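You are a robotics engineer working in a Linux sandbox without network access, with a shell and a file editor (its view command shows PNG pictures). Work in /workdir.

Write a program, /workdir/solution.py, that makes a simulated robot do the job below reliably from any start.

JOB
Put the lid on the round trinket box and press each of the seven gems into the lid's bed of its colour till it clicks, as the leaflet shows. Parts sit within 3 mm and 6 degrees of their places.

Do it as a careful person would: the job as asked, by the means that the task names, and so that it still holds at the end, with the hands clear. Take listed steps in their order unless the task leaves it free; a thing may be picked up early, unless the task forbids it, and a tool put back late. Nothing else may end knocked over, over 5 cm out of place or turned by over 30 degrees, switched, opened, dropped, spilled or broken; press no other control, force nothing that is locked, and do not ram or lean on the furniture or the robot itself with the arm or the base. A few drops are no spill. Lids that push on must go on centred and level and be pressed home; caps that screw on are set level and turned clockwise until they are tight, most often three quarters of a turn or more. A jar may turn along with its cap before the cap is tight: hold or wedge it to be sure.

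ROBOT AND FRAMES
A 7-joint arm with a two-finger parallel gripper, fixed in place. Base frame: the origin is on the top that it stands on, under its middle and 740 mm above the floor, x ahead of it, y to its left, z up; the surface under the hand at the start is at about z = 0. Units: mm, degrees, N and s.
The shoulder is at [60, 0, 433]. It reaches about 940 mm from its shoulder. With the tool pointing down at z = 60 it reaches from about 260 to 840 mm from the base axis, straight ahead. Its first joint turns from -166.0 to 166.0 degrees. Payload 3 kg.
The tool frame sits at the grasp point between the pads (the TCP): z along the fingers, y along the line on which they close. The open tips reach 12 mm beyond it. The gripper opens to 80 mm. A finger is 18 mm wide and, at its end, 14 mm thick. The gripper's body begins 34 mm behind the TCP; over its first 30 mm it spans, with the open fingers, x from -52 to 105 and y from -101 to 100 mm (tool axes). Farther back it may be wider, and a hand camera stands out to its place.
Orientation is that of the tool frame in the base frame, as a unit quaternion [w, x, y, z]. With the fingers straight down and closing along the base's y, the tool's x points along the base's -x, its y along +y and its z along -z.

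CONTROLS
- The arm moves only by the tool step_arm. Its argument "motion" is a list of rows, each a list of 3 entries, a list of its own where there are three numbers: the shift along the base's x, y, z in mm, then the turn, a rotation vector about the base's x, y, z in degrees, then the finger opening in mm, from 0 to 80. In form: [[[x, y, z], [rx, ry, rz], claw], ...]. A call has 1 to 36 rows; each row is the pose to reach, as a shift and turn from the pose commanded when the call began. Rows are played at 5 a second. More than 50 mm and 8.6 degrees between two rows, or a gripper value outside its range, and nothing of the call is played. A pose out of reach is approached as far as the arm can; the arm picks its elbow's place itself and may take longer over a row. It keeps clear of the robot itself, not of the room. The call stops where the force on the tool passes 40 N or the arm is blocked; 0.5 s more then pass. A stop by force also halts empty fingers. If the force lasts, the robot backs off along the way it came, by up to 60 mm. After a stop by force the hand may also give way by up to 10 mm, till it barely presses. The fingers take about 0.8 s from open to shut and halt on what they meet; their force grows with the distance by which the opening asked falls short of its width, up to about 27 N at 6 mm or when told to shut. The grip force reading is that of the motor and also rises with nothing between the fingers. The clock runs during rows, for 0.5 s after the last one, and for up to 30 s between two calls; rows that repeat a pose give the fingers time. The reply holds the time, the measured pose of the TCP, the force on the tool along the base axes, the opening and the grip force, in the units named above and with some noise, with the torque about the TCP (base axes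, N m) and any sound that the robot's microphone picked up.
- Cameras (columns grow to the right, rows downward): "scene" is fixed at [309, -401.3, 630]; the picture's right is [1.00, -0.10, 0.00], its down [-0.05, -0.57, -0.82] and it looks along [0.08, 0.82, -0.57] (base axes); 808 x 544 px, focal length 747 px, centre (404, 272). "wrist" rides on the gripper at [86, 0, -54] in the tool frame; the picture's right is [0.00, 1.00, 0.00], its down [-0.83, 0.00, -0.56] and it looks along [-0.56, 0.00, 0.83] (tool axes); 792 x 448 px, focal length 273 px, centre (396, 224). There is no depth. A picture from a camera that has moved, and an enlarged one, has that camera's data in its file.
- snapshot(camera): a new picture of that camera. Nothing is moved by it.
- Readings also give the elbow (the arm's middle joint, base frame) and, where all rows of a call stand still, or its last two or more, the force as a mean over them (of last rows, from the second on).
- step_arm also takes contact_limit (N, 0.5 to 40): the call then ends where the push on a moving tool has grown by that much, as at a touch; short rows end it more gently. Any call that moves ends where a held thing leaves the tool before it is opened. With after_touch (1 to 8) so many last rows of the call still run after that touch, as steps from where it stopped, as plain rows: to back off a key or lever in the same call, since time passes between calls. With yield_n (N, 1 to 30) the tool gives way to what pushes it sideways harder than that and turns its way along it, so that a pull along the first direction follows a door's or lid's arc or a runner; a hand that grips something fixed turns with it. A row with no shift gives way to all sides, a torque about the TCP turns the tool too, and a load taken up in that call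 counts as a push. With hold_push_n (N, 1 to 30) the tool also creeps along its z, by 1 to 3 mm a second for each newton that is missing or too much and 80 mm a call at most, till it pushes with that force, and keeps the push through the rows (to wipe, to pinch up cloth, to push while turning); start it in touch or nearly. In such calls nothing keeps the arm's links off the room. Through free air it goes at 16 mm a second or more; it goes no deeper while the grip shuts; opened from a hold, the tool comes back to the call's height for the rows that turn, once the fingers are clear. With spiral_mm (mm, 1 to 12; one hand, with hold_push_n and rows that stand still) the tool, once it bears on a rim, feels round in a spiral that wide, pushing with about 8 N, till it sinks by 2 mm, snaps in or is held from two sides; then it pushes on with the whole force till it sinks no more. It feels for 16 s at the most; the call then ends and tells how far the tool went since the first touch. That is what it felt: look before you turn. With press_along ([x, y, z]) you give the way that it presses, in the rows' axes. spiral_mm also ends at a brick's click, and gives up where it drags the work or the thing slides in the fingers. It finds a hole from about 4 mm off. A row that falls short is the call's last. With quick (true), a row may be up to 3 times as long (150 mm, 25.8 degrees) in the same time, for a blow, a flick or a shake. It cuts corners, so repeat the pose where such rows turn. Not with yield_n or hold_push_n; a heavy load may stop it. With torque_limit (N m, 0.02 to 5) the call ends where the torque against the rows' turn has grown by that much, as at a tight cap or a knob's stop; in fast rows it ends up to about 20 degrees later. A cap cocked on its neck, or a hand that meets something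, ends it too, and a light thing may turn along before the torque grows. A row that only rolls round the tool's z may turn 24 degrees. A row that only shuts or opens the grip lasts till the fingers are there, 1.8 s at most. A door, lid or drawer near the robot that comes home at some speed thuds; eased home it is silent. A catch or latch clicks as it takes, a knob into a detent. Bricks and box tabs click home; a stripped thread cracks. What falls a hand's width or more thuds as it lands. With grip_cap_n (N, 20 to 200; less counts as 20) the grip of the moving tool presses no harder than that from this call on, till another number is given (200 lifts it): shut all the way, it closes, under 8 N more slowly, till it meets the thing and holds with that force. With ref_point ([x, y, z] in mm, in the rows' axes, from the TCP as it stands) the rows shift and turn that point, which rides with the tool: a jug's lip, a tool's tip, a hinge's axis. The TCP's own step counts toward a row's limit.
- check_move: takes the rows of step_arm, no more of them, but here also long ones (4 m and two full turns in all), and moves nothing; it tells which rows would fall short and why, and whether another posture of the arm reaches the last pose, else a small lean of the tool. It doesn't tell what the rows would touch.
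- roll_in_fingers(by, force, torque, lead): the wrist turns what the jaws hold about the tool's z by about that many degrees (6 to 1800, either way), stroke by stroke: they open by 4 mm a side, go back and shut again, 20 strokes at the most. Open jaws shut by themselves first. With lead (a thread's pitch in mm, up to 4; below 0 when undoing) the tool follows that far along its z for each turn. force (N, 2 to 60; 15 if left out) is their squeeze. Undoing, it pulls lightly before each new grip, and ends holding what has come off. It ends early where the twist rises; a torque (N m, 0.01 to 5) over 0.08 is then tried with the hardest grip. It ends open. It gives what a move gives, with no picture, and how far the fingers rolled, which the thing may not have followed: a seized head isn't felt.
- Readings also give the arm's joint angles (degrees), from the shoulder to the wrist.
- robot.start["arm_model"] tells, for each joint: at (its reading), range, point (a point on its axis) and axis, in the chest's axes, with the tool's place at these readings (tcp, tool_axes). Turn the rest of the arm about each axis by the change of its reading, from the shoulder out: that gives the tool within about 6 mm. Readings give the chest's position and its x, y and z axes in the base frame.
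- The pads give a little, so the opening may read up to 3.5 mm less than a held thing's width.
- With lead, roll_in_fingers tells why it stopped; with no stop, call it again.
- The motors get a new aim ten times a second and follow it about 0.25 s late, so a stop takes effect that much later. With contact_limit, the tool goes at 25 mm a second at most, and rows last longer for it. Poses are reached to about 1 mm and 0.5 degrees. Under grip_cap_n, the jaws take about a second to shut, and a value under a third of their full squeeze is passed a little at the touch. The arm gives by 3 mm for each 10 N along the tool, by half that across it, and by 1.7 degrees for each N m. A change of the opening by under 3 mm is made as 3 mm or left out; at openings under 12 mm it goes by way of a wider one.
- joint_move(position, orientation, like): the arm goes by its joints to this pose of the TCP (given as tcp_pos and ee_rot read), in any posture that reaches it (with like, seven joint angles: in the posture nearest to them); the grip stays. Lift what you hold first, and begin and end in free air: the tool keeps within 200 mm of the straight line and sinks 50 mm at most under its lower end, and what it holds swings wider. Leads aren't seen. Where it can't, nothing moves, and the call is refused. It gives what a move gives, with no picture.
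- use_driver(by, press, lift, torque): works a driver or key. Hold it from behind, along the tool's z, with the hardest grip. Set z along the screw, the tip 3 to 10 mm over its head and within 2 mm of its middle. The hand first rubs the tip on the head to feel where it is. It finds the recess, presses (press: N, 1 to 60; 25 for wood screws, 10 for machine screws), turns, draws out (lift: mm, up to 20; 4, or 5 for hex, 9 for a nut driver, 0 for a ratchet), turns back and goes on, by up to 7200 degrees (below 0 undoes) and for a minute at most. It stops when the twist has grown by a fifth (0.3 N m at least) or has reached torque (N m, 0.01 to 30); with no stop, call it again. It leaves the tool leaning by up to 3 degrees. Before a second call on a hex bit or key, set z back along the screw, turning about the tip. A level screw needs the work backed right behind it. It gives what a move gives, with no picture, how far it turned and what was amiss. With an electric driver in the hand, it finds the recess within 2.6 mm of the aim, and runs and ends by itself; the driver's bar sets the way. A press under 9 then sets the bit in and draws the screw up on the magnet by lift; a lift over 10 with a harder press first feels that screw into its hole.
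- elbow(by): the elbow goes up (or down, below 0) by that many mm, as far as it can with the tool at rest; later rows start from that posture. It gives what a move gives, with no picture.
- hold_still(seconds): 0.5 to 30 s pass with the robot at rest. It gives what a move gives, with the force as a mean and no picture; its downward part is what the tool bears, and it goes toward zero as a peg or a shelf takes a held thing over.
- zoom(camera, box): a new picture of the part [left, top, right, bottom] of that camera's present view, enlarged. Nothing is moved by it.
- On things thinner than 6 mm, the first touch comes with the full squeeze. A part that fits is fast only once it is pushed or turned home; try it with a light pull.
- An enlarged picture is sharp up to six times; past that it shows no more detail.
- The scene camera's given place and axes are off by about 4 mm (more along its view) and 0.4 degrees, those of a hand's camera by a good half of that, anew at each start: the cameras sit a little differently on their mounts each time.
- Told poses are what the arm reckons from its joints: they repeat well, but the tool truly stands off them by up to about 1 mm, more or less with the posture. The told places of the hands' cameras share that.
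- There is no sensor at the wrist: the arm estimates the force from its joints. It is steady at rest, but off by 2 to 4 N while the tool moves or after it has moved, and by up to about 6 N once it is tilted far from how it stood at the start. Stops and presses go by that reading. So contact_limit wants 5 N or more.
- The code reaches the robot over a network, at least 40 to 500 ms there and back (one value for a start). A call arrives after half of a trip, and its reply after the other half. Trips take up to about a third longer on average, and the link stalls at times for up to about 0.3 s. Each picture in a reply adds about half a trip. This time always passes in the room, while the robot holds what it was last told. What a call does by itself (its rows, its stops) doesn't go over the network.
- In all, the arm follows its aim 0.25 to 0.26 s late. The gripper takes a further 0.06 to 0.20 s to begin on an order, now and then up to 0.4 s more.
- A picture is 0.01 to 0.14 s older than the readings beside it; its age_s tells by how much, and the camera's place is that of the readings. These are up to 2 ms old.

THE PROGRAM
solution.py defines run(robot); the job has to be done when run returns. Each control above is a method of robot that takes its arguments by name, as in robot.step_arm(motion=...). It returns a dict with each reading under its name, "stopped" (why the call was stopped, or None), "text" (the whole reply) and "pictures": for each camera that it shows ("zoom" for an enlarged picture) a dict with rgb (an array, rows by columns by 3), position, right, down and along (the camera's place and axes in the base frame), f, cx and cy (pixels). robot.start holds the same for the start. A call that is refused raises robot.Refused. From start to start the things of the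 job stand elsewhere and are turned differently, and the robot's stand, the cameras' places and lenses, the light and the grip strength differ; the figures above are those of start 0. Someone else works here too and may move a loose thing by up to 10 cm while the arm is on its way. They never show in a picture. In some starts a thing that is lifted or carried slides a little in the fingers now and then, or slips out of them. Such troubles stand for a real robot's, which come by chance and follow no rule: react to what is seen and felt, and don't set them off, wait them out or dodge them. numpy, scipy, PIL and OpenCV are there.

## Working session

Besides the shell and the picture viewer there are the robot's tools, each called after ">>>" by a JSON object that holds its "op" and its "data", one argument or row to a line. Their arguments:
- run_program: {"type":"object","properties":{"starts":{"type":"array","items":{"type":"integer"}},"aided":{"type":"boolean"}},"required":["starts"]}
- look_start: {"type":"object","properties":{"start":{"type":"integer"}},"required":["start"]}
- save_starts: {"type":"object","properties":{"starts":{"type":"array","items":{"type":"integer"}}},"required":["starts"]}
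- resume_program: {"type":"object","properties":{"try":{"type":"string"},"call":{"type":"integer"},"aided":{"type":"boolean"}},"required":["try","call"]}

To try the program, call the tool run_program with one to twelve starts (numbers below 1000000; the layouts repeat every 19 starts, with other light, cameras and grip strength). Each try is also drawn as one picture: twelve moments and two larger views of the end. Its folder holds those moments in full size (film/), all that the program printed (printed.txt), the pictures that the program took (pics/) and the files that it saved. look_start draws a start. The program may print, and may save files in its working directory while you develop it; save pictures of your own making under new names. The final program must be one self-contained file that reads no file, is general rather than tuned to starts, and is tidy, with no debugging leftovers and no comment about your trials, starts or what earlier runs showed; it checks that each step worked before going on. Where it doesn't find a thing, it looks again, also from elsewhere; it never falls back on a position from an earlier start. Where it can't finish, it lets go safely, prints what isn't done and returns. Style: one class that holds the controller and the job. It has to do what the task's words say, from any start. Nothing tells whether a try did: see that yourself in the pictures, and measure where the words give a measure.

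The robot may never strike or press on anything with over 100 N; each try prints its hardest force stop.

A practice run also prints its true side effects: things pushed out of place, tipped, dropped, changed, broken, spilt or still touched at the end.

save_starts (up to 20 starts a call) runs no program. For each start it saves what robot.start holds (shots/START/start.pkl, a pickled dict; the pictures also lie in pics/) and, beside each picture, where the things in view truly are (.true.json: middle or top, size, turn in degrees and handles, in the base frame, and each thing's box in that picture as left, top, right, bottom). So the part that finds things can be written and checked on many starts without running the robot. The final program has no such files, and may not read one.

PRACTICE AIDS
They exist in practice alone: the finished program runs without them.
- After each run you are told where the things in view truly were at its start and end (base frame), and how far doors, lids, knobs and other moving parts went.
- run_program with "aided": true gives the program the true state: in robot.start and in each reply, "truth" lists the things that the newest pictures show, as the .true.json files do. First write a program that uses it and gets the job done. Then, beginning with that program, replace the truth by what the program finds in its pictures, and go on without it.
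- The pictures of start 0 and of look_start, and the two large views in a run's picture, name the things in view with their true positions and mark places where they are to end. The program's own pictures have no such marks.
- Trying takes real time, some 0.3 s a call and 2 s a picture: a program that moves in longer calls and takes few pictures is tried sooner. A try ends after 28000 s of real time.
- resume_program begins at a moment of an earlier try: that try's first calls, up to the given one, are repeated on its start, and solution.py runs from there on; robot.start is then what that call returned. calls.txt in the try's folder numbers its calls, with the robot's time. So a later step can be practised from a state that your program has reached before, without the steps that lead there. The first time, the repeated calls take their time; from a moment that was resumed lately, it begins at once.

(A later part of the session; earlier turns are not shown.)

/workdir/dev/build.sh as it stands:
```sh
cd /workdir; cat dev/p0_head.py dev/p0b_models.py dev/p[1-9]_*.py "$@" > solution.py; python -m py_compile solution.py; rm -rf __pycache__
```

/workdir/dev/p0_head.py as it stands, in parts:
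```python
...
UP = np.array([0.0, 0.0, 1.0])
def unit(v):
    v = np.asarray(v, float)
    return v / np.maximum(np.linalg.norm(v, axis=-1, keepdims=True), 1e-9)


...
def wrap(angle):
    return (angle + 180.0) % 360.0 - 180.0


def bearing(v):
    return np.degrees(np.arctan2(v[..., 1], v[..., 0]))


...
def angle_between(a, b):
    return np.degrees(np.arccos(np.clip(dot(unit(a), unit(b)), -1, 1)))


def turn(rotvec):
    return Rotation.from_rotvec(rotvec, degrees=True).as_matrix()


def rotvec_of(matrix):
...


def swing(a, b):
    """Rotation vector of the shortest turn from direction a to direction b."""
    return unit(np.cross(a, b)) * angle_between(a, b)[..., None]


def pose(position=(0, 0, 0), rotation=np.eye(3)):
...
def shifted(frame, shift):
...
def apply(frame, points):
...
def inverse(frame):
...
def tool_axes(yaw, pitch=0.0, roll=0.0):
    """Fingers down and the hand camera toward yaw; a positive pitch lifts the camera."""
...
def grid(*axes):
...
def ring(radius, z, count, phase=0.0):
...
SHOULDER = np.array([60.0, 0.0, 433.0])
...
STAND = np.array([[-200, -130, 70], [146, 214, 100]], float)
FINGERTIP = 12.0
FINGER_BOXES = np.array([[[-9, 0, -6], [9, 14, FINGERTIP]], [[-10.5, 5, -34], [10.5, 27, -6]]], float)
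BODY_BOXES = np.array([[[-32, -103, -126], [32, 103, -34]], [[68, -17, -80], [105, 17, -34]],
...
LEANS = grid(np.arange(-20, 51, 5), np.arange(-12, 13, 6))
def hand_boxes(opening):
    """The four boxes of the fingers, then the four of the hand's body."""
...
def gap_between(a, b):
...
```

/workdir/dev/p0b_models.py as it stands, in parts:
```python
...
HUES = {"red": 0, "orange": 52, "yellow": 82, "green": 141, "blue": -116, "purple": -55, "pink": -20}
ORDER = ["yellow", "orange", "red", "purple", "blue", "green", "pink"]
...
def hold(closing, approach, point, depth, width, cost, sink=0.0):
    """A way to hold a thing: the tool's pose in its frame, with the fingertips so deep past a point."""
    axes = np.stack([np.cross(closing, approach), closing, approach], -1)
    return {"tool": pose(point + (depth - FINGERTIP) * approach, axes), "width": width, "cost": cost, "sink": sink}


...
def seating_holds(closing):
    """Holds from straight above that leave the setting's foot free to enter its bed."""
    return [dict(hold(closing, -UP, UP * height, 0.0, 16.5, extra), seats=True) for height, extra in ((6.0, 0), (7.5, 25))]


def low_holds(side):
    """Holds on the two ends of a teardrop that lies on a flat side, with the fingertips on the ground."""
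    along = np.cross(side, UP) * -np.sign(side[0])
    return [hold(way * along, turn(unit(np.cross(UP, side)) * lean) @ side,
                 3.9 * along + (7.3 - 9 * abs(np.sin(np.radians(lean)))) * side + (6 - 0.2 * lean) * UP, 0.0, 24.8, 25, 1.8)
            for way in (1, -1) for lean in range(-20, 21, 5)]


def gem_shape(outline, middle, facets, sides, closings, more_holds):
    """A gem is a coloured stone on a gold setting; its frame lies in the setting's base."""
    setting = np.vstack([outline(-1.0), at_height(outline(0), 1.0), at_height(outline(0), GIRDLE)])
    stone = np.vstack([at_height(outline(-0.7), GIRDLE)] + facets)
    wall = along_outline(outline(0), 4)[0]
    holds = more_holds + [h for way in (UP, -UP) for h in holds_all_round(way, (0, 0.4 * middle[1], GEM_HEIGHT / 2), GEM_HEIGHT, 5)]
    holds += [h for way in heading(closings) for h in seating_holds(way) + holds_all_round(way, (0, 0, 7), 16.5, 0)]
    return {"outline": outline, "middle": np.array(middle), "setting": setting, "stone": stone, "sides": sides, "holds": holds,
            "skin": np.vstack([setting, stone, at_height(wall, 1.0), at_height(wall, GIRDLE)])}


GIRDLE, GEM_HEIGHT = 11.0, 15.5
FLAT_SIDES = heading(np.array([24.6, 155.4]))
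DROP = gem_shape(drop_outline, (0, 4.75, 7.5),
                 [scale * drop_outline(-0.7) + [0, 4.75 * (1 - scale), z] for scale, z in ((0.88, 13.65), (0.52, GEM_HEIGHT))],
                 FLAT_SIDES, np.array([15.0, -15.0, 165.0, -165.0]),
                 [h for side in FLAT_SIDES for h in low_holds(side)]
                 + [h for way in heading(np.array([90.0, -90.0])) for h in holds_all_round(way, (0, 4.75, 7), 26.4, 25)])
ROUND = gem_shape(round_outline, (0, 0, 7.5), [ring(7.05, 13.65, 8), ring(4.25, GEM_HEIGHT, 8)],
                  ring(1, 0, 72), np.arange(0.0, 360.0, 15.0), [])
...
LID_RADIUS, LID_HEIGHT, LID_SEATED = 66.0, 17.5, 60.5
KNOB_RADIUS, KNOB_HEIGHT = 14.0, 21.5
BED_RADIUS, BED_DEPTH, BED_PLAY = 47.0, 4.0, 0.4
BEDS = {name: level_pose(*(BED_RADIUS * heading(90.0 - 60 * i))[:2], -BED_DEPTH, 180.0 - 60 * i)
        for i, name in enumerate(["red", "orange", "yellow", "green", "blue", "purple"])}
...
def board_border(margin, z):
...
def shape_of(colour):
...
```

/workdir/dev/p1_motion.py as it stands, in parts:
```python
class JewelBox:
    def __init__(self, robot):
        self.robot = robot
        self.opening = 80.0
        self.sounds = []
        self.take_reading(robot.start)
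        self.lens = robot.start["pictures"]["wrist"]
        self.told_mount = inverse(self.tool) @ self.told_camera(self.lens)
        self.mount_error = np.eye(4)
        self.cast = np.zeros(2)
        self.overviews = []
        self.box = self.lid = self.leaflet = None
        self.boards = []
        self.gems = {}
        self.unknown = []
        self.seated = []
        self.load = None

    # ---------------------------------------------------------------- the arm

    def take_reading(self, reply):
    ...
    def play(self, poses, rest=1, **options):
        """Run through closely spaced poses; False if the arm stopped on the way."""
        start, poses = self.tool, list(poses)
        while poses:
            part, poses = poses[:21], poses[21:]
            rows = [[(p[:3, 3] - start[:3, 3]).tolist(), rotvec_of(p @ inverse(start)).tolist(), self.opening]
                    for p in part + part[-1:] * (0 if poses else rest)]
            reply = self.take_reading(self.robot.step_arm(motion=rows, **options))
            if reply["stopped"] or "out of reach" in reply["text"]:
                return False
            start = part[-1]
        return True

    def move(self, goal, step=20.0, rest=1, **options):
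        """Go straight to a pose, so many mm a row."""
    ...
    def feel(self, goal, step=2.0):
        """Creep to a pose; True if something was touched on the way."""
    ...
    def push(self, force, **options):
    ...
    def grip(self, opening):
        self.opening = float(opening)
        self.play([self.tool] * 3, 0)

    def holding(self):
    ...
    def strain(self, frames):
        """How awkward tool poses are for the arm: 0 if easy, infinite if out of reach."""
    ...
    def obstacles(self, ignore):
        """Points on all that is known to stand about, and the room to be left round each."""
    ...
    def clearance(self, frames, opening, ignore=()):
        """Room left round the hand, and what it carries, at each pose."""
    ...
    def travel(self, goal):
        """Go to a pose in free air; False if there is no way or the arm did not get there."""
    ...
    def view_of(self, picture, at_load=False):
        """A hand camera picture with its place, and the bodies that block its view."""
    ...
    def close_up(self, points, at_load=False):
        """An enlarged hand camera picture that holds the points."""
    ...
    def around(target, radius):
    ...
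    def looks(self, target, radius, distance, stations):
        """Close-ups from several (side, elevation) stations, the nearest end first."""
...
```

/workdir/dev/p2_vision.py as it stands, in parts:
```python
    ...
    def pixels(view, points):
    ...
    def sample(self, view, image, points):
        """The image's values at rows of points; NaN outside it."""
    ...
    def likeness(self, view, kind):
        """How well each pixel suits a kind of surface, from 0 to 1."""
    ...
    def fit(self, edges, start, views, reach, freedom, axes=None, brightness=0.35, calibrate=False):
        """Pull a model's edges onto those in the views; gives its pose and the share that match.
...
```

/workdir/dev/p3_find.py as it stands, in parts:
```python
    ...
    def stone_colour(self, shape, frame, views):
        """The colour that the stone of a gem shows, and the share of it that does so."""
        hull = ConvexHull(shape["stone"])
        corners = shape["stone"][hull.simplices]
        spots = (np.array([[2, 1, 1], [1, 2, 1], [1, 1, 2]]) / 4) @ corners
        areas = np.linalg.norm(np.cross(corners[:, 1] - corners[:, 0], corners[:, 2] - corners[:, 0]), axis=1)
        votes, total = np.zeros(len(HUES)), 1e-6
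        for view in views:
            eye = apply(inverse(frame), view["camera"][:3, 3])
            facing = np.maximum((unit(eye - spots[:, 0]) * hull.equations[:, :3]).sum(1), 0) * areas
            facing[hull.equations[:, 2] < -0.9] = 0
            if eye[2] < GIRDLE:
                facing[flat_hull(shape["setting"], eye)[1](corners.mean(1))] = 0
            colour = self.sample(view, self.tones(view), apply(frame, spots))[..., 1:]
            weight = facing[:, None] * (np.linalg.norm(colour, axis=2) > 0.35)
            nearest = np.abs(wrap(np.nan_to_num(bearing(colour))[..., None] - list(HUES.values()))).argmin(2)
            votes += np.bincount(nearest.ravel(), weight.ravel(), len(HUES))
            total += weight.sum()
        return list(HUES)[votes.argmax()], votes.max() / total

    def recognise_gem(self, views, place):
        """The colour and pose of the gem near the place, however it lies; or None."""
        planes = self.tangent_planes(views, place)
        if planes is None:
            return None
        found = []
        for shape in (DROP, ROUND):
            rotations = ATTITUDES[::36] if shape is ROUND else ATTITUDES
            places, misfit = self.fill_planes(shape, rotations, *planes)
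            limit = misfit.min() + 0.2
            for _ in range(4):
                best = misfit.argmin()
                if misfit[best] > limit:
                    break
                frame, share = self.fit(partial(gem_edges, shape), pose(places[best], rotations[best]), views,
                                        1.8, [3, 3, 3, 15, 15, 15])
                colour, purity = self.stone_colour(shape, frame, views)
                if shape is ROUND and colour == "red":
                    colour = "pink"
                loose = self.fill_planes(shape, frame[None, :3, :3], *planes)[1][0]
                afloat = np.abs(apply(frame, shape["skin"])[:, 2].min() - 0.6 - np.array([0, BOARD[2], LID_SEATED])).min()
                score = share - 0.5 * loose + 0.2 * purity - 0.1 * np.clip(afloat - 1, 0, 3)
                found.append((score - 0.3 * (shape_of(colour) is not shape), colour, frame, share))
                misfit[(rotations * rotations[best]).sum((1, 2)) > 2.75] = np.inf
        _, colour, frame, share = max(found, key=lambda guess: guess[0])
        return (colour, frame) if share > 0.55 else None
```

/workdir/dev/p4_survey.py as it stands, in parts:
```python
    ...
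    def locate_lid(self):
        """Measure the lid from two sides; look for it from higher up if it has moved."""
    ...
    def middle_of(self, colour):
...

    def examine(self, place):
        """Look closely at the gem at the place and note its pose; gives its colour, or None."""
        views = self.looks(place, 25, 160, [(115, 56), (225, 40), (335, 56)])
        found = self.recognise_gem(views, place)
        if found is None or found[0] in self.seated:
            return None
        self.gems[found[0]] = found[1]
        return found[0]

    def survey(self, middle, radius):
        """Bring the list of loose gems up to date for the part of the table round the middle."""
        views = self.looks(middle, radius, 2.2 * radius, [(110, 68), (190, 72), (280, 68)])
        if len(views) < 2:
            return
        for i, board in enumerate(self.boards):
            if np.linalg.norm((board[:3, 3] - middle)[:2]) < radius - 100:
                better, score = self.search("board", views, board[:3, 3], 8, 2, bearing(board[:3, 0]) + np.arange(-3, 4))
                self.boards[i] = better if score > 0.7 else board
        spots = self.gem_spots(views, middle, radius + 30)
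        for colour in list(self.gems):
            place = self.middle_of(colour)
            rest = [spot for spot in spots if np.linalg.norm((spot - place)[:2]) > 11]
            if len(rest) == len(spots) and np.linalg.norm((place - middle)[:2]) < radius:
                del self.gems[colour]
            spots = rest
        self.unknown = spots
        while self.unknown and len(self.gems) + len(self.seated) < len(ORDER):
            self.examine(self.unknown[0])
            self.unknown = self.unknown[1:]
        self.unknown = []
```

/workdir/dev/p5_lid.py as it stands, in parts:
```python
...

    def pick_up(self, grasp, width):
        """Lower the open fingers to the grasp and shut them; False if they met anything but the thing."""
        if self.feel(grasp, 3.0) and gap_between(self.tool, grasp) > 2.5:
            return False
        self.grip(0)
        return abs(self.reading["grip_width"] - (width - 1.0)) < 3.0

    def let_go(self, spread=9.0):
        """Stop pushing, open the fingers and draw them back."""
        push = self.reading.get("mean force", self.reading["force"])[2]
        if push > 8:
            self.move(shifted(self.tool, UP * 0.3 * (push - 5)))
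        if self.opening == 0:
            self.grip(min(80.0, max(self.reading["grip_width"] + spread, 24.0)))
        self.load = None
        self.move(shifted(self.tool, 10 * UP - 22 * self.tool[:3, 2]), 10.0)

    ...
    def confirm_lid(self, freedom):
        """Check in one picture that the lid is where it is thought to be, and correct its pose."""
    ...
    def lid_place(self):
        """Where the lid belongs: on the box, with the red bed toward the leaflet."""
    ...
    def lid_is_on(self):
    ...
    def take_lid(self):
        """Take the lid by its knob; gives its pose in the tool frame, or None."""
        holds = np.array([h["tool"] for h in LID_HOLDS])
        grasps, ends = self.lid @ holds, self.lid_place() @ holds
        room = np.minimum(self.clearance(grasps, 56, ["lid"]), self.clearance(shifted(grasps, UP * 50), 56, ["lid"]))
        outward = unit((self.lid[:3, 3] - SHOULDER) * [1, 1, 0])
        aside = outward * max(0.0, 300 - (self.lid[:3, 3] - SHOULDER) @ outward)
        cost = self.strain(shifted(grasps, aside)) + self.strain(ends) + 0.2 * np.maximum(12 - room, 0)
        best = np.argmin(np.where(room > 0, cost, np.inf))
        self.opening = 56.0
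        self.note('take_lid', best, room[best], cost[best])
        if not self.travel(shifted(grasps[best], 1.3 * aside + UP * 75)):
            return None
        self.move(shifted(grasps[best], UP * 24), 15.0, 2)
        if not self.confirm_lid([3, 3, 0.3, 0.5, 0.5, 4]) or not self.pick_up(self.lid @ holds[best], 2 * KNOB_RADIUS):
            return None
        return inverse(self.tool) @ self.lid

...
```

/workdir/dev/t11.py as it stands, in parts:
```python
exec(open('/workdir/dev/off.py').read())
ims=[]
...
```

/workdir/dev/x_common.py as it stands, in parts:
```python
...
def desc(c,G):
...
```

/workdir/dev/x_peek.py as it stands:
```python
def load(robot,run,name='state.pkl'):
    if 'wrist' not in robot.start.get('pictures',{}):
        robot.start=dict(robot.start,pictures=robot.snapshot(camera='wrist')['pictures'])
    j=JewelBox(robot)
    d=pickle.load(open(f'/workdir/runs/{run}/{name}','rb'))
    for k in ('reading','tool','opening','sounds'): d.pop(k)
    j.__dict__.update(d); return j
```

View /workdir/view/m.png

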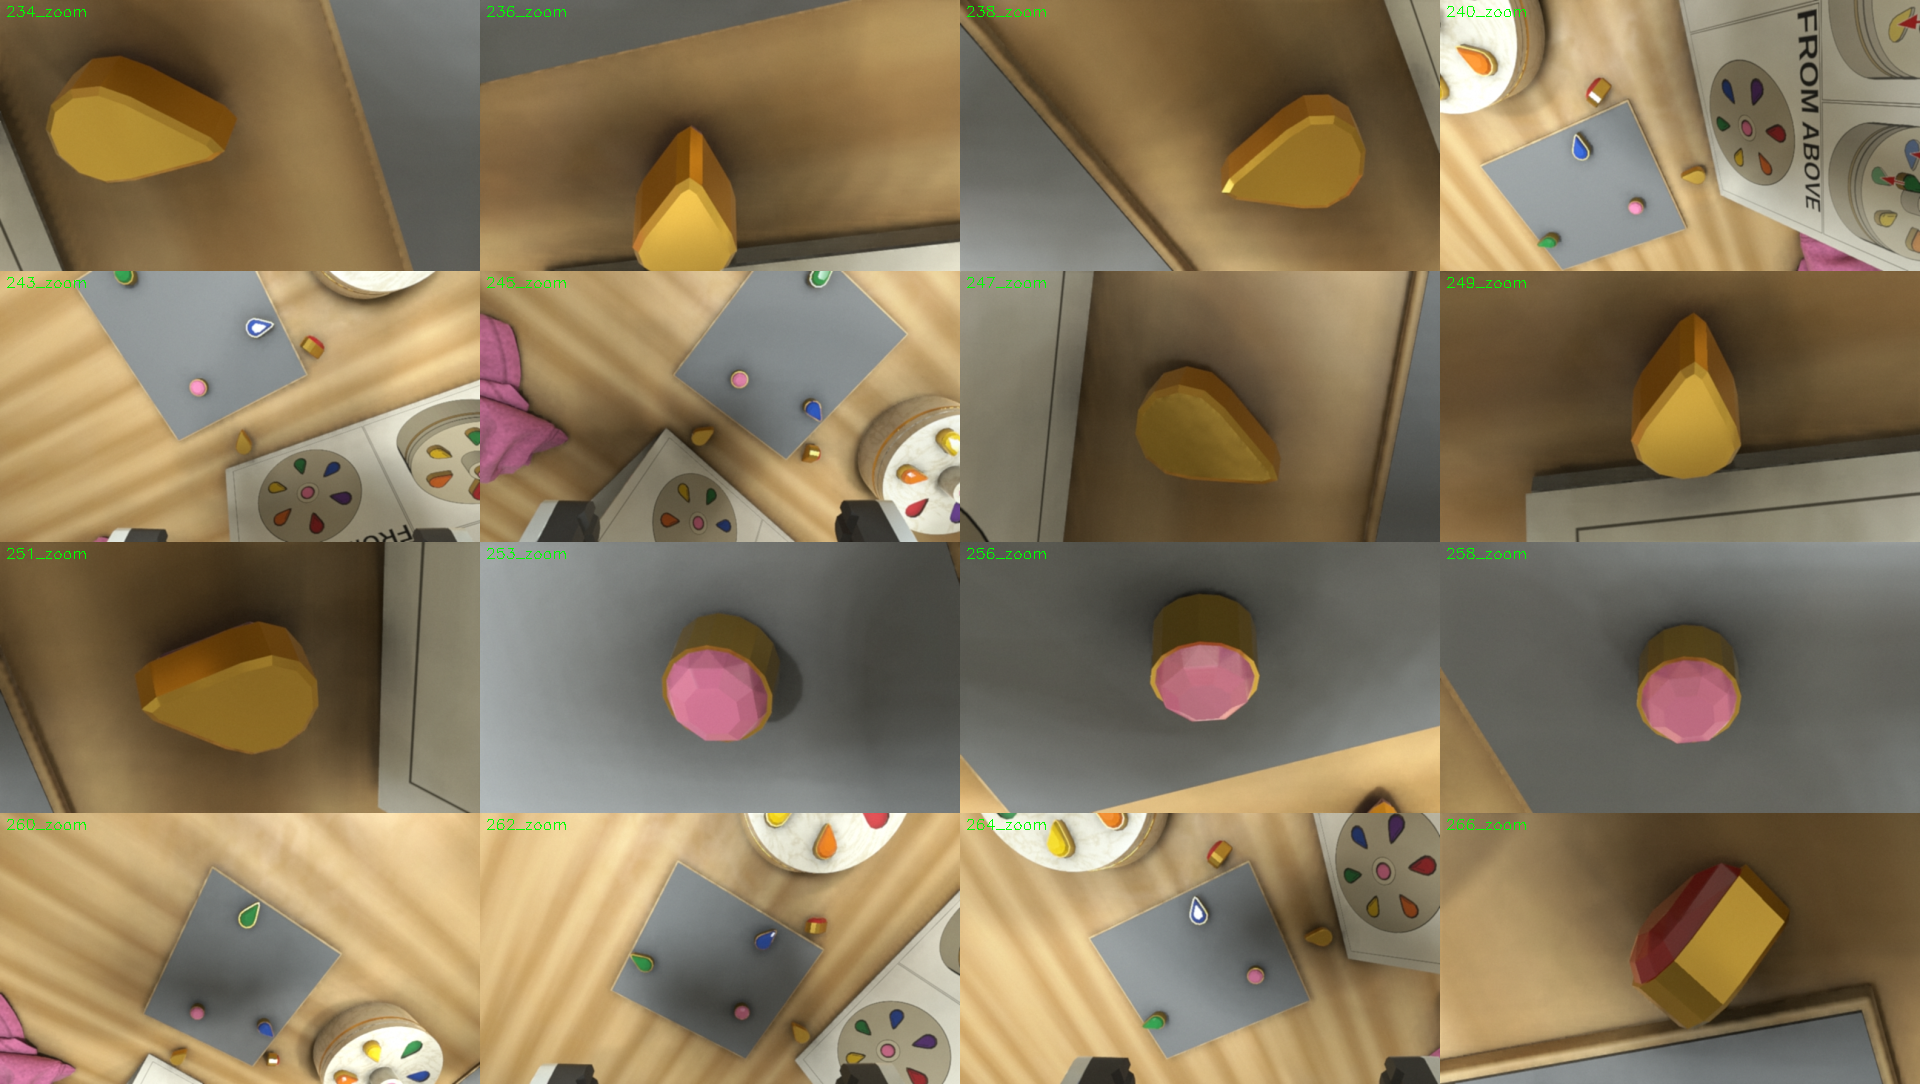

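```bash
cd /workdir; python - <<'E'
p='dev/p3_find.py'; s=open(p).read()
s=s.replace('''        """The colour that the stone of a gem shows, and the share of it that does so."""''','''        """The colour that a gem's stone shows (None if too little of it is in sight), and the share that does so."""''')
s=s.replace('''        return list(HUES)[votes.argmax()], votes.max() / total
''','''        self.seen = total
        return list(HUES)[votes.argmax()] if total > 150 else None, votes.max() / total
''')
s=s.replace('''                if shape is ROUND and colour == "red":
''','''                if shape is ROUND and colour in ("red", None):
''')
s=s.replace("colour, frame, share))","colour, frame, share, self.seen, purity))").replace("_, colour, frame, share = max(found, key=lambda guess: guess[0])","_, colour, frame, share, seen, purity = max(found, key=lambda guess: guess[0])\n        self.note('recognised', desc(colour, frame), round(share, 2), 'seen', round(seen), 'purity', round(purity, 2), len(views))")
open(p,'w').write(s)

p='dev/p4_survey.py'; s=open(p).read()
a=s.index('    def examine('); b=s.index('    def survey(')
s=s[:a]+'''    def missing(self):
        return [colour for colour in ORDER if colour not in self.gems and colour not in self.seated]

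    def examine(self, places):
        """Look closely at the gems at the places; one whose stone is hidden is taken for a missing one."""
        self.unknown, hidden = list(places), []
        while self.unknown and len(self.missing()) > len(hidden):
            views = self.looks(self.unknown[0], 25, 160, [(115, 56), (225, 40), (335, 56)])
            found = self.recognise_gem(views, self.unknown.pop(0))
            if found is not None and found[0] is None:
                hidden.append(found[1])
            elif found is not None and found[0] not in self.seated:
                self.gems[found[0]] = found[1]
        self.gems.update(zip([colour for colour in self.missing() if shape_of(colour) is DROP], hidden))
        self.unknown = []

'''+s[b:]
a=s.index('        self.unknown = spots')
s=s[:a]+'        self.examine(spots)\n'
open(p,'w').write(s)

p='dev/p1_motion.py'; s=open(p).read()
s=s.replace("        self.load = None\n\n    # ---","        self.load = None\n        self.failed_grasps = []\n\n    # ---",1)
s=s.replace('''            if reply["stopped"] or "out of reach" in reply["text"]:
''','''            if reply["stopped"] or "out of reach" in reply["text"]:
                if "as was asked" not in str(reply["stopped"]):
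                    self.note('STOP', self.tool[:3, 3].round(), [l for l in reply["text"].split("\\n") if "reach" in l or "stopped" in l])
''')
open(p,'w').write(s)

p='dev/p0b_models.py'; s=open(p).read()
s=s.replace('''"width": width, "cost": cost, "sink": sink}''','''"width": width, "cost": cost, "sink": sink, "seats": False}''')
s=s.replace('''GIRDLE, GEM_HEIGHT = 11.0, 15.5
''','''GIRDLE, GEM_HEIGHT, GEM_WIDTH = 11.0, 15.5, 16.5
''').replace("0.0, 16.5, extra)","0.0, GEM_WIDTH, extra)").replace("(0, 0, 7), 16.5, 0)","(0, 0, 7), GEM_WIDTH, 0)").replace("24.8, 25, 1.8)","24.8, 25, 1.4)")
open(p,'w').write(s)

p='dev/p5_lid.py'; s=open(p).read()
a=s.index('    def pick_up('); b=s.index('    def let_go(')
s=s[:a]+'''    def pick_up(self, grasp):
        """Lower the open fingers to the grasp and shut them; False if they met something on the way, or nothing there."""
        if self.feel(grasp, 3.0) and gap_between(self.tool, grasp) > 2.5:
            return False
        if not self.grip(0):
            self.grip(0)
        return self.holding()

    def holds_width(self, width):
        return self.holding() and abs(self.reading["grip_width"] + PAD_GIVE - width) < 2.5

'''+s[b:]
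s=s.replace("not self.pick_up(self.lid @ holds[best], 2 * KNOB_RADIUS):\n            return None\n        return inverse(self.tool) @ self.lid","not self.pick_up(self.lid @ holds[best]):\n            return None\n        return inverse(self.tool) @ self.lid if self.holds_width(2 * KNOB_RADIUS) else None")
open(p,'w').write(s)
p='dev/p1_motion.py'; s=open(p).read()
s=s.replace("        self.play([self.tool] * 3, 0)","        return self.play([self.tool] * 3, 0)")
open(p,'w').write(s)
p='dev/p0_head.py'; s=open(p).read()
s=s.replace("FINGERTIP = 12.0","FINGERTIP, PAD_GIVE = 12.0, 1.0")
open(p,'w').write(s)
E
cat > dev/p6_gems.py <<'E'

    # ---------------------------------------------------------------- taking a gem

    def find_gem(self, colour, near):
        """Look for a gem where it was last known to be, then ever further afield."""
        places = [near, self.boards[0][:3, 3], self.box[:3, 3]] + list(apply(self.lid_place(), [
            (170, -170, 0), (-60, -190, 0), (330, 0, 0), (330, -170, 0), (-170, 0, 0), (100, 60, 0)]))
        for place in places + places[:3]:
            if colour not in self.gems:
                self.survey(place * [1, 1, 0], 160)
        return colour in self.gems

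    def settled(self, colour):
        """The gem's pose, laid square if it all but rests on its base or a flat side."""
        frame, middle = self.gems[colour], pose(self.middle_of(colour))
        faces = np.vstack([-UP, shape_of(colour)["sides"]]) @ frame[:3, :3].T
        error = swing(faces[faces[:, 2].argmin()], -UP)
        return middle @ pose(rotation=turn(error)) @ inverse(middle) @ frame if np.linalg.norm(error) < 6 else frame

    def confirm_gem(self, colour):
        """Check in one picture that the gem lies where it is thought to, and correct its pose."""
        middle = self.middle_of(colour)
        view = self.close_up(self.around(middle, 25))
        frame, share = self.fit(partial(gem_edges, shape_of(colour)), self.gems[colour], [view], 2.0,
                                [2, 2, 0.05, 0.1, 0.1, 5], pose(middle))
        self.note('confirm_gem', colour, round(share, 2), (frame - self.gems[colour])[:3, 3].round(1))
        if share > 0.55:
            self.gems[colour] = frame
        return share > 0.55

    @staticmethod
    def rest_costs(shape, holds):
        """For each hold and lean: how poorly the gem would come to rest, and the height at which to let go."""
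        down = -tool_axes(0.0, *LEANS.T)[:, 2]
        gravity = np.einsum("nij,lj->nli", holds[:, :3, :3], down)
        gem_depth = (gravity @ shape["skin"].T).max(2) - np.einsum("nli,ni->nl", gravity, holds[:, :3, 3])
        hand_depth = (np.vstack([grid(*box.T) for box in hand_boxes(30.0)]) @ down.T + np.repeat([0.5, 5.0], 32)[:, None]).max(0)
        fall = np.maximum(hand_depth - gem_depth, 0)
        foot = (unit(gravity * [1, 1, 0]) @ (shape["outline"](-1.0) - 0.55 * shape["middle"]).T).max(2)
        tipping = angle_between(gravity, -UP) / np.degrees(np.arctan2(np.maximum(foot, 6), 7.0))
        askew = np.degrees(np.arccos(np.clip((gravity @ shape["sides"].T).max(2), -1, 1)))
        cost = np.where(tipping < 0.75, 80 * tipping, 150 + askew) + 3 * fall + np.abs(LEANS) @ [0.2, 0.6]
        return np.where(fall < 8, cost, np.inf), gem_depth + fall

    def pinches(self, colour):
        """Holds that only pinch the gem's middle, from any side, and leave it to turn in the fingers."""
        gem, middle = self.gems[colour], self.middle_of(colour)
        skin = apply(gem, shape_of(colour)["skin"]) - middle
        holds = []
        for axes in tool_axes(*grid(np.arange(0, 360, 10), [-20, -10, 0, 15, 30, 45], [-7, 0, 7]).T):
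            spread = skin @ axes[:, 1]
            corner = np.abs(axes[2, :2]) @ [9, np.ptp(spread) / 2 + 19]
            depth = min(5.0, (skin[:, 2].min() + corner + 1.2) / axes[2, 2])
            pinch = hold(axes[:, 1], axes[:, 2], middle + axes[:, 1] * (spread.min() + spread.max()) / 2,
                         depth, np.ptp(spread), 170 - 12 * depth + np.ptp(spread))
            holds += [dict(pinch, tool=inverse(gem) @ pinch["tool"])] if depth > -1 else []
        return holds

    def hold_options(self, colour):
        """Holds with what each costs, for seating the gem or else standing it up; some come at it askew."""
        shape, gem = shape_of(colour), self.gems[colour]
        regular = [h for h in shape["holds"] if (gem @ h["tool"])[2, 2] < -0.55]
        holds = regular + self.pinches(colour)
        tools = np.array([h["tool"] for h in holds])
        seating = np.where([h["seats"] for h in holds], 0.0, np.inf)
        if shape is DROP:
            seating += 25 * self.strain(self.lid @ BEDS[colour] @ tools)
        purpose = np.minimum(seating, 90 + self.rest_costs(shape, tools)[0].min(1))
        return [dict(h, grasp=h["tool"] @ PADS @ pose(rotation=turn([skew, 0, 0])) @ inverse(PADS), seats=seating[i] < np.inf,
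                     cost=h["cost"] + purpose[i] + 2.5 * abs(skew))
                for i, h in enumerate(holds) for skew in ((0, 7, -7, 14, -14) if i < len(regular) and not h["sink"] else (0,))]

    def choose_hold(self, colour):
        """The best hold that the arm can reach and that there is room for; or None."""
        options = self.hold_options(colour)
        grasps = self.gems[colour] @ np.array([option["grasp"] for option in options])
        slant, roll = angle_between(grasps[:, :3, 2], -UP), np.abs(90 - angle_between(grasps[:, :3, 1], UP))
        cost = np.array([option["cost"] for option in options]) + 0.2 * slant + 0.6 * roll
        cost += 25 * np.maximum(self.strain(grasps), self.strain(grasps @ pose(-40 * UP))) + np.where(roll < 26, 0, np.inf)
        for failed in self.failed_grasps:
            cost += 70 * ((np.linalg.norm((grasps - failed)[:, :3, 3], axis=1) < 12)
                          & (np.linalg.norm(rotvec_of(grasps @ inverse(failed)), axis=1) < 18))
        best, least = None, np.inf
        for i in np.argsort(cost):
            if cost[i] >= least:
                break
            opening = options[i]["width"] + 9
            if self.clearance(grasps[i:i + 1], opening, [colour])[0] > 0.4:
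                way = np.concatenate([grasps[i] @ pose(-np.outer([0, 6, 14, 26, 40], UP)), shifted(grasps[i], np.outer([12, 25], UP))])
                room = self.clearance(way, opening, [colour]).min()
                total = cost[i] + 12 * max(0.0, 3 - room - options[i]["sink"])
                if room > 0.4 and total < least:
                    best, least = options[i], total
                    self.info = f"cost {total:.0f} room {room:.1f} width {best['width']:.1f} sink {best['sink']} slant {slant[i]:.0f} roll {roll[i]:.0f} seats {best['seats']}"
        return best

    def take_gem(self, colour, choice):
        """Take a gem and lift it clear; gives its pose in the tool frame, or None."""
        self.opening = choice["width"] + 9
        if not self.travel(self.gems[colour] @ choice["grasp"] @ pose(-40 * UP)):
            self.failed_grasps.append(self.gems[colour] @ choice["grasp"])
            return None
        if not self.confirm_gem(colour):
            return None
        grasp = self.gems[colour] @ choice["grasp"]
        self.move(grasp @ pose(-20 * UP), 10.0)
        if not self.pick_up(shifted(grasp, -UP * choice["sink"])):
            self.note('missed', (self.tool - grasp)[:3, 3].round(1))
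            self.failed_grasps.append(grasp)
            self.let_go()
            return None
        self.note('took', (self.tool - grasp)[:3, 3].round(1))
        gem = self.gems.pop(colour)
        held = shifted(inverse(choice["tool"]), (inverse(self.tool) @ grasp)[:3, 3] * [1, 0, 1])
        if choice["sink"] and self.holds_width(GEM_WIDTH):
            # Squeezed from end to end, a lying teardrop may roll up onto its tip.
            standing = turn(swing(gem[:3, 1], -UP)) @ gem[:3, :3]
            held = inverse(self.tool) @ pose(gem[:3, 3] + 9.2 * UP, standing)
            held[1, 3] = 0.0
        self.load = apply(held, shape_of(colour)["skin"])
        self.move(shifted(self.tool, UP * 25), 8.0)
        return held

    # ---------------------------------------------------------------- putting a gem down to take it anew

    def free_spots(self):
        """Places on the bare table before the box with room to turn the hand, the best first."""
        spots = apply(self.lid_place(), grid(np.arange(-150, 301, 15), np.arange(-200, -129, 10), [-LID_SEATED]))
        points = np.vstack([self.obstacles(())[0]] + [apply(board, board_border(0, 0)) for board in self.boards])
        gap = np.linalg.norm((spots[:, None] - points[points[:, 2] < 150])[..., :2], axis=2).min(1)
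        bare = np.nanmean([self.sample(view, self.likeness(view, "wood"), spots[:, None] + ring(60, 0, 12)) for view in self.overviews]
                          + [np.full((len(spots), 12), 0.5)], (0, 2))
        score = np.minimum(gap, 135) + 150 * bare - 0.3 * np.abs(np.linalg.norm((spots - SHOULDER)[:, :2], axis=1) - 530)
        return spots[np.argsort(-score)]

    def put_down(self, colour, held):
        """Lower the gem onto the bare table, upright if the hand can lean far enough."""
        costs, heights = self.rest_costs(shape_of(colour), inverse(held)[None])
        lean, height = LEANS[costs.argmin()], heights[0, costs.argmin()]
        for spot in self.free_spots()[:40:4]:
            ends = pose(spot + UP * height, tool_axes(np.arange(0, 360, 10), *lean))
            gems = ends @ held
            upright = gems[0, 2, 2] > 0.6
            facing = bearing(gems[:, :3, 1 if upright else 2]) - bearing(spot - SHOULDER)
            awkward = np.abs(wrap(2 * (facing - 135))) / 4 if upright else np.abs(wrap(facing - 200))
            cost = 0.5 * awkward + 60 * self.strain(ends) + 10 * np.maximum(12 - self.clearance(shifted(ends, UP * 14), 36), 0)
            self.note('put_down', spot.round(), lean, round(costs.min()), cost.argmin() * 10, np.round(cost.min()), 'tilt', round(angle_between(gems[0, :3, 2], UP)))
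            if cost.min() < np.inf and self.travel(shifted(ends[cost.argmin()], UP * 14)) or not self.holding():
                break
        if self.holding():
            self.feel(shifted(self.tool, -UP * max(0, self.tool[2, 3] - height + 3)), 2.0)
            self.note('set', round(self.tool[2, 3] - height, 1))

    # ---------------------------------------------------------------- seating a gem

    def gem_in_hand(self, colour, held):
        """Measure how the gem sits in the fingers; None if that cannot be made out."""
        shape = shape_of(colour)
        view = self.close_up(self.around(apply(self.tool @ held, shape["middle"]), 25), at_load=True)
        sight = view["tool"] @ pose(PADS[:3, 3], turn(swing(UP, PADS[:3, 3] - self.told_mount[:3, 3])))
        fits = []
        for tilt, (x, z) in itertools.product((0, 14, -14), ((0, 0), (0, 2.5), (0, -2.5), (3, 0), (-3, 0))):
            start = view["tool"] @ PADS @ pose([x, 0, z], turn([0, tilt, 0])) @ inverse(PADS) @ held
            frame, share = self.fit(partial(gem_edges, shape), start, [view], 2.0, [2, 0.5, 0.2, 2, 4, 2], sight)
            fits.append((share - 0.015 * np.hypot(x, z) - 0.004 * abs(tilt), inverse(view["tool"]) @ frame))
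            if fits[0][0] > 0.7:
                break
        share, found = max(fits, key=lambda f: f[0])
        self.note('in hand', round(fits[0][0], 2), round(share, 2), (found - held)[:3, 3].round(1), rotvec_of(found @ inverse(held)).round(1))
        return found if share > 0.5 else None

    def seat_pose(self, colour, held):
        """The tool's pose with the gem home in its bed; the round gem may be turned any way."""
        turns = np.arange(0, 360, 360 if shape_of(colour) is DROP else 3)
        homes = self.lid @ BEDS[colour] @ pose(rotation=turn(np.outer(turns, UP))) @ inverse(held)
        return homes[np.argmin(angle_between(homes[:, :3, 0], self.tool[:3, 0]) + 200 * self.strain(homes))]

    def clicked(self):
        return any("snap" in sound or "click" in sound for sound in self.sounds)

    def push_in(self, home):
        """Lower the gem into its bed, feeling for it if need be, and push; True if it went in."""
        self.sounds = []
        self.move(shifted(home, UP * (BED_DEPTH + 3)), 10.0, 3)
        if self.holding():
            self.feel(shifted(home, -UP * 3), 1.0)
        self.note('touch', (self.tool - home)[:3, 3].round(1))
        if self.holding() and not self.clicked() and self.tool[2, 3] > home[2, 3] + 3.0:
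            self.push(20, spiral_mm=4)
            self.note('spiral', (self.tool - home)[:3, 3].round(1))
        if self.holding() and not self.clicked() and self.tool[2, 3] < home[2, 3] + 3.0:
            self.push(25)
            self.note('push', (self.tool - home)[:3, 3].round(1))
        return self.clicked() or self.holding() and self.tool[2, 3] < home[2, 3] + 1.5

    def seat_gem(self, colour, held):
        """Bring the gem over its bed, measure both and push it in; True if it went in."""
        for _ in range(4):
            if not self.holding() or not self.travel(shifted(self.seat_pose(colour, held), UP * 32)):
                break
            if not self.confirm_lid([3, 3, 0.05, 0.1, 0.1, 4]):
                if self.locate_lid() and self.lid_is_on():
                    continue
                break
            held = self.gem_in_hand(colour, held)
            if held is None or angle_between(held[:3, 2], -UP) > 9 or held[2, 3] < FINGERTIP + 2.5:
                break
            if self.push_in(self.seat_pose(colour, held)):
                return True
            self.move(shifted(self.tool, UP * 12), 4.0)
        return False

    def press_gem(self, colour):
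        """Press on a gem that sits in its bed, with the shut fingertips."""
        bed = self.lid @ BEDS[colour]
        ends = bed @ pose([0, 0.6 * shape_of(colour)["middle"][1], GEM_HEIGHT + FINGERTIP], tool_axes(np.array([90.0, 270.0])))
        end = ends[np.argmin(self.strain(ends))]
        self.opening = 0.0
        if self.travel(shifted(end, UP * 14)):
            self.feel(shifted(end, -UP * 3), 2.0)
            self.push(32)
            self.note('press', (self.tool - end)[:3, 3].round(1))
            self.move(shifted(self.tool, UP * 35), 10.0)
        self.grip(40)

    def set_gem(self, colour):
        """Get one gem into its bed, however it lies and whatever befalls it on the way."""
        near = self.boards[0][:3, 3]
        for _ in range(16):
            if not self.find_gem(colour, near):
                return False
            near, self.gems[colour] = self.middle_of(colour), self.settled(colour)
            choice = self.choose_hold(colour)
            self.note('==', desc(colour, self.gems[colour]), None if choice is None else self.info)
            if choice is None:
                return False
            held = self.take_gem(colour, choice)
            if held is not None:
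                if choice["seats"] and self.holds_width(GEM_WIDTH) and self.seat_gem(colour, held):
                    self.let_go()
                    self.seated.append(colour)
                    if not self.clicked():
                        self.press_gem(colour)
                    return True
                if self.holding():
                    self.put_down(colour, held)
                near, lost = apply(self.tool @ held, shape_of(colour)["middle"]) * [1, 1, 0] + UP * 8, not self.holding()
                self.let_go()
                if lost:
                    continue
            self.gems.pop(colour, None)
            self.examine([near])
        return False
E
python - <<'E'
p='/workdir/dev/p0_head.py'; s=open(p).read()
s=s.replace("FINGER_BOXES = np","PADS = pose(UP * (FINGERTIP - 3))\nFINGER_BOXES = np",1)
open(p,'w').write(s)
E
cat > dev/off2.py <<'E'
import pickle, json, glob, numpy as np, cv2, time
D='/workdir/dev/'
exec(''.join(open(f).read() for f in [D+'p0_head.py',D+'p0b_models.py']+sorted(glob.glob(D+'p[1-9]_*.py'))+[D+'x_common.py']))
np.set_printoptions(precision=2,suppress=True,linewidth=200)
JewelBox.note=lambda j,*a: print('   ',*a)
def load(run,name='state.pkl'):
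    j=JewelBox.__new__(JewelBox); j.failed_grasps=[]; j.__dict__.update(pickle.load(open(f'/workdir/runs/{run}/{name}','rb'))); return j
def view(j,run,n,width=80.,**k):
    f=glob.glob(f'/workdir/runs/{run}/pics/{n:03d}_*.json')[0]; d=json.load(open(f))
    d['rgb']=cv2.imread(f[:-4]+'png')[...,::-1].copy(); j.reading=dict(j.reading,grip_width=width)
    return j.view_of(d,**k)
def draw(j,v,edges,F,col=(0,255,255),im=None):
    im=v['rgb'].copy() if im is None else im
    P,_=edges(apply(inverse(F),v['camera'][:3,3]))
    for p in j.pixels(v,apply(F,P)): cv2.circle(im,tuple(np.round(p*16).astype(int)),24,col,-1,cv2.LINE_AA,4)
    return im
E
cat runs/012_start37/pics/234_zoom.json; cat > /tmp/t.py <<'E'
exec(open('/workdir/dev/off2.py').read())
j=load('012_start37'); r='012_start37'
for ns,pl in (((234,236,238),[277,715,7]),((247,249,251),[273,730,8]),((253,256,258),[333,684,14]),((204,206,209),[277,715,7])):
    V=[view(j,r,n) for n in ns]; f=j.recognise_gem(V,np.array(pl,float))
for r in ('012_start37','012_start22','012_start27'):
    j=load(r)
    for c in ORDER:
        t=time.time(); j.gems[c]=j.settled(c); ch=j.choose_hold(c); print(r,desc(c,j.gems[c]),ch and j.info,round(time.time()-t,1))
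E
python /tmp/t.py
```

```text
{"position": [366.2, 727.5, 139.5], "right": [0.5429, -0.8398, -0.0037], "down": [-0.6922, -0.4501, 0.5642], "along": [-0.4756, -0.3038, -0.8256], "f": 1632.5, "cx": 772.3, "cy": 334.5, "age_s": 0.118}    recognised None [275.1 729.4   8.3] tilt 180 low 0.3 0.97 seen 0 purity 0.0 3
    recognised None [275.1 729.4   8.4] tilt 180 low 0.4 0.96 seen 0 purity 0.0 3
    recognised pink [333.3 684.7  13.7] tilt 0 low 6.2 0.93 seen 2624 purity 0.9 3
    recognised purple [276.1 714.7   6.6] tilt 91 low 0.1 0.85 seen 509 purity 0.74 3
012_start37 yellow [420.9 659.5  14.3] tilt 0 low 6.8 cost 17 room 6.8 width 16.5 sink 0.0 slant 0 roll 0 seats True 0.1
012_start37 orange [334.  583.3  14. ] tilt 0 low 6.5 cost 23 room 3.3 width 16.5 sink 0.0 slant 7 roll 7 seats True 0.1
012_start37 red [234.8 611.9   6.5] tilt 90 low -0.0 cost 480 room 0.7 width 26.6 sink 0.0 slant 7 roll 7 seats False 1.0
012_start37 purple [277.  715.5   6.7] tilt 90 low 0.2 cost 280 room 1.3 width 24.8 sink 1.4 slant 10 roll 0 seats False 0.1
012_start37 blue [290.1 610.4  13.6] tilt 0 low 6.1 cost 8 room 6.1 width 16.5 sink 0.0 slant 0 roll 0 seats True 0.1
012_start37 green [422.1 600.9  13.9] tilt 0 low 6.4 cost 21 room 6.4 width 16.5 sink 0.0 slant 0 roll 0 seats True 0.1
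012_start37 pink [383.4 679.3  14.1] tilt 0 low 6.6 cost 19 room 6.6 width 16.5 sink 0.0 slant 0 roll 0 seats True 0.2
012_start22 yellow [ 162.7 -598.6   14.1] tilt 0 low 6.6 cost 23 room 3.3 width 16.5 sink 0.0 slant 7 roll 7 seats True 0.1
012_start22 orange [ 212.6 -582.7   14. ] tilt 0 low 6.5 cost 27 room 2.6 width 16.5 sink 0.0 slant 7 roll 7 seats True 0.1
012_start22 red [ 281.9 -674.3   14.1] tilt 0 low 6.6 cost 18 room 4.4 width 16.5 sink 0.0 slant 0 roll 0 seats True 0.1
012_start22 purple [ 136.8 -713.1   14.2] tilt 0 low 6.7 cost 1 room 6.7 width 16.5 sink 0.0 slant 0 roll 0 seats True 0.1
012_start22 blue [ 122.9 -596.6   14.2] tilt 0 low 6.7 cost 115 room 3.7 width 26.4 sink 0.0 slant 0 roll 0 seats False 0.2
012_start22 green [ 259.6 -617.8   14.3] tilt 0 low 6.8 cost 0 room 3.6 width 16.5 sink 0.0 slant 0 roll 0 seats True 0.1
012_start22 pink [ 120.1 -671.3   14.2] tilt 0 low 6.7 cost 0 room 6.7 width 16.5 sink 0.0 slant 0 roll 0 seats True 0.2
012_start27 yellow [ 482.5 -507.1   14.3] tilt 0 low 6.8 cost 0 room 6.8 width 16.5 sink 0.0 slant 0 roll 0 seats True 0.1
012_start27 orange [ 459.9 -414.8   14.1] tilt 0 low 6.6 cost 0 room 5.9 width 16.5 sink 0.0 slant 0 roll 0 seats True 0.1
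012_start27 red [ 543.6 -376.9   14.1] tilt 0 low 6.6 cost 0 room 6.6 width 16.5 sink 0.0 slant 0 roll 0 seats True 0.1
012_start27 purple [ 536.4 -437.1   14.4] tilt 0 low 6.9 cost 0 room 6.9 width 16.5 sink 0.0 slant 0 roll 0 seats True 0.1
012_start27 blue [ 500.3 -403.1   14. ] tilt 0 low 6.5 cost 0 room 6.5 width 16.5 sink 0.0 slant 0 roll 0 seats True 0.1
012_start27 green [ 605.4 -397.7   11.7] tilt 35 low 0.7 cost 140 room 3.4 width 16.5 sink 0.0 slant 9 roll 9 seats False 0.2
012_start27 pink [ 425.2 -445.8   14.4] tilt 0 low 6.9 cost 0 room 6.9 width 16.5 sink 0.0 slant 0 roll 0 seats True 0.2
```

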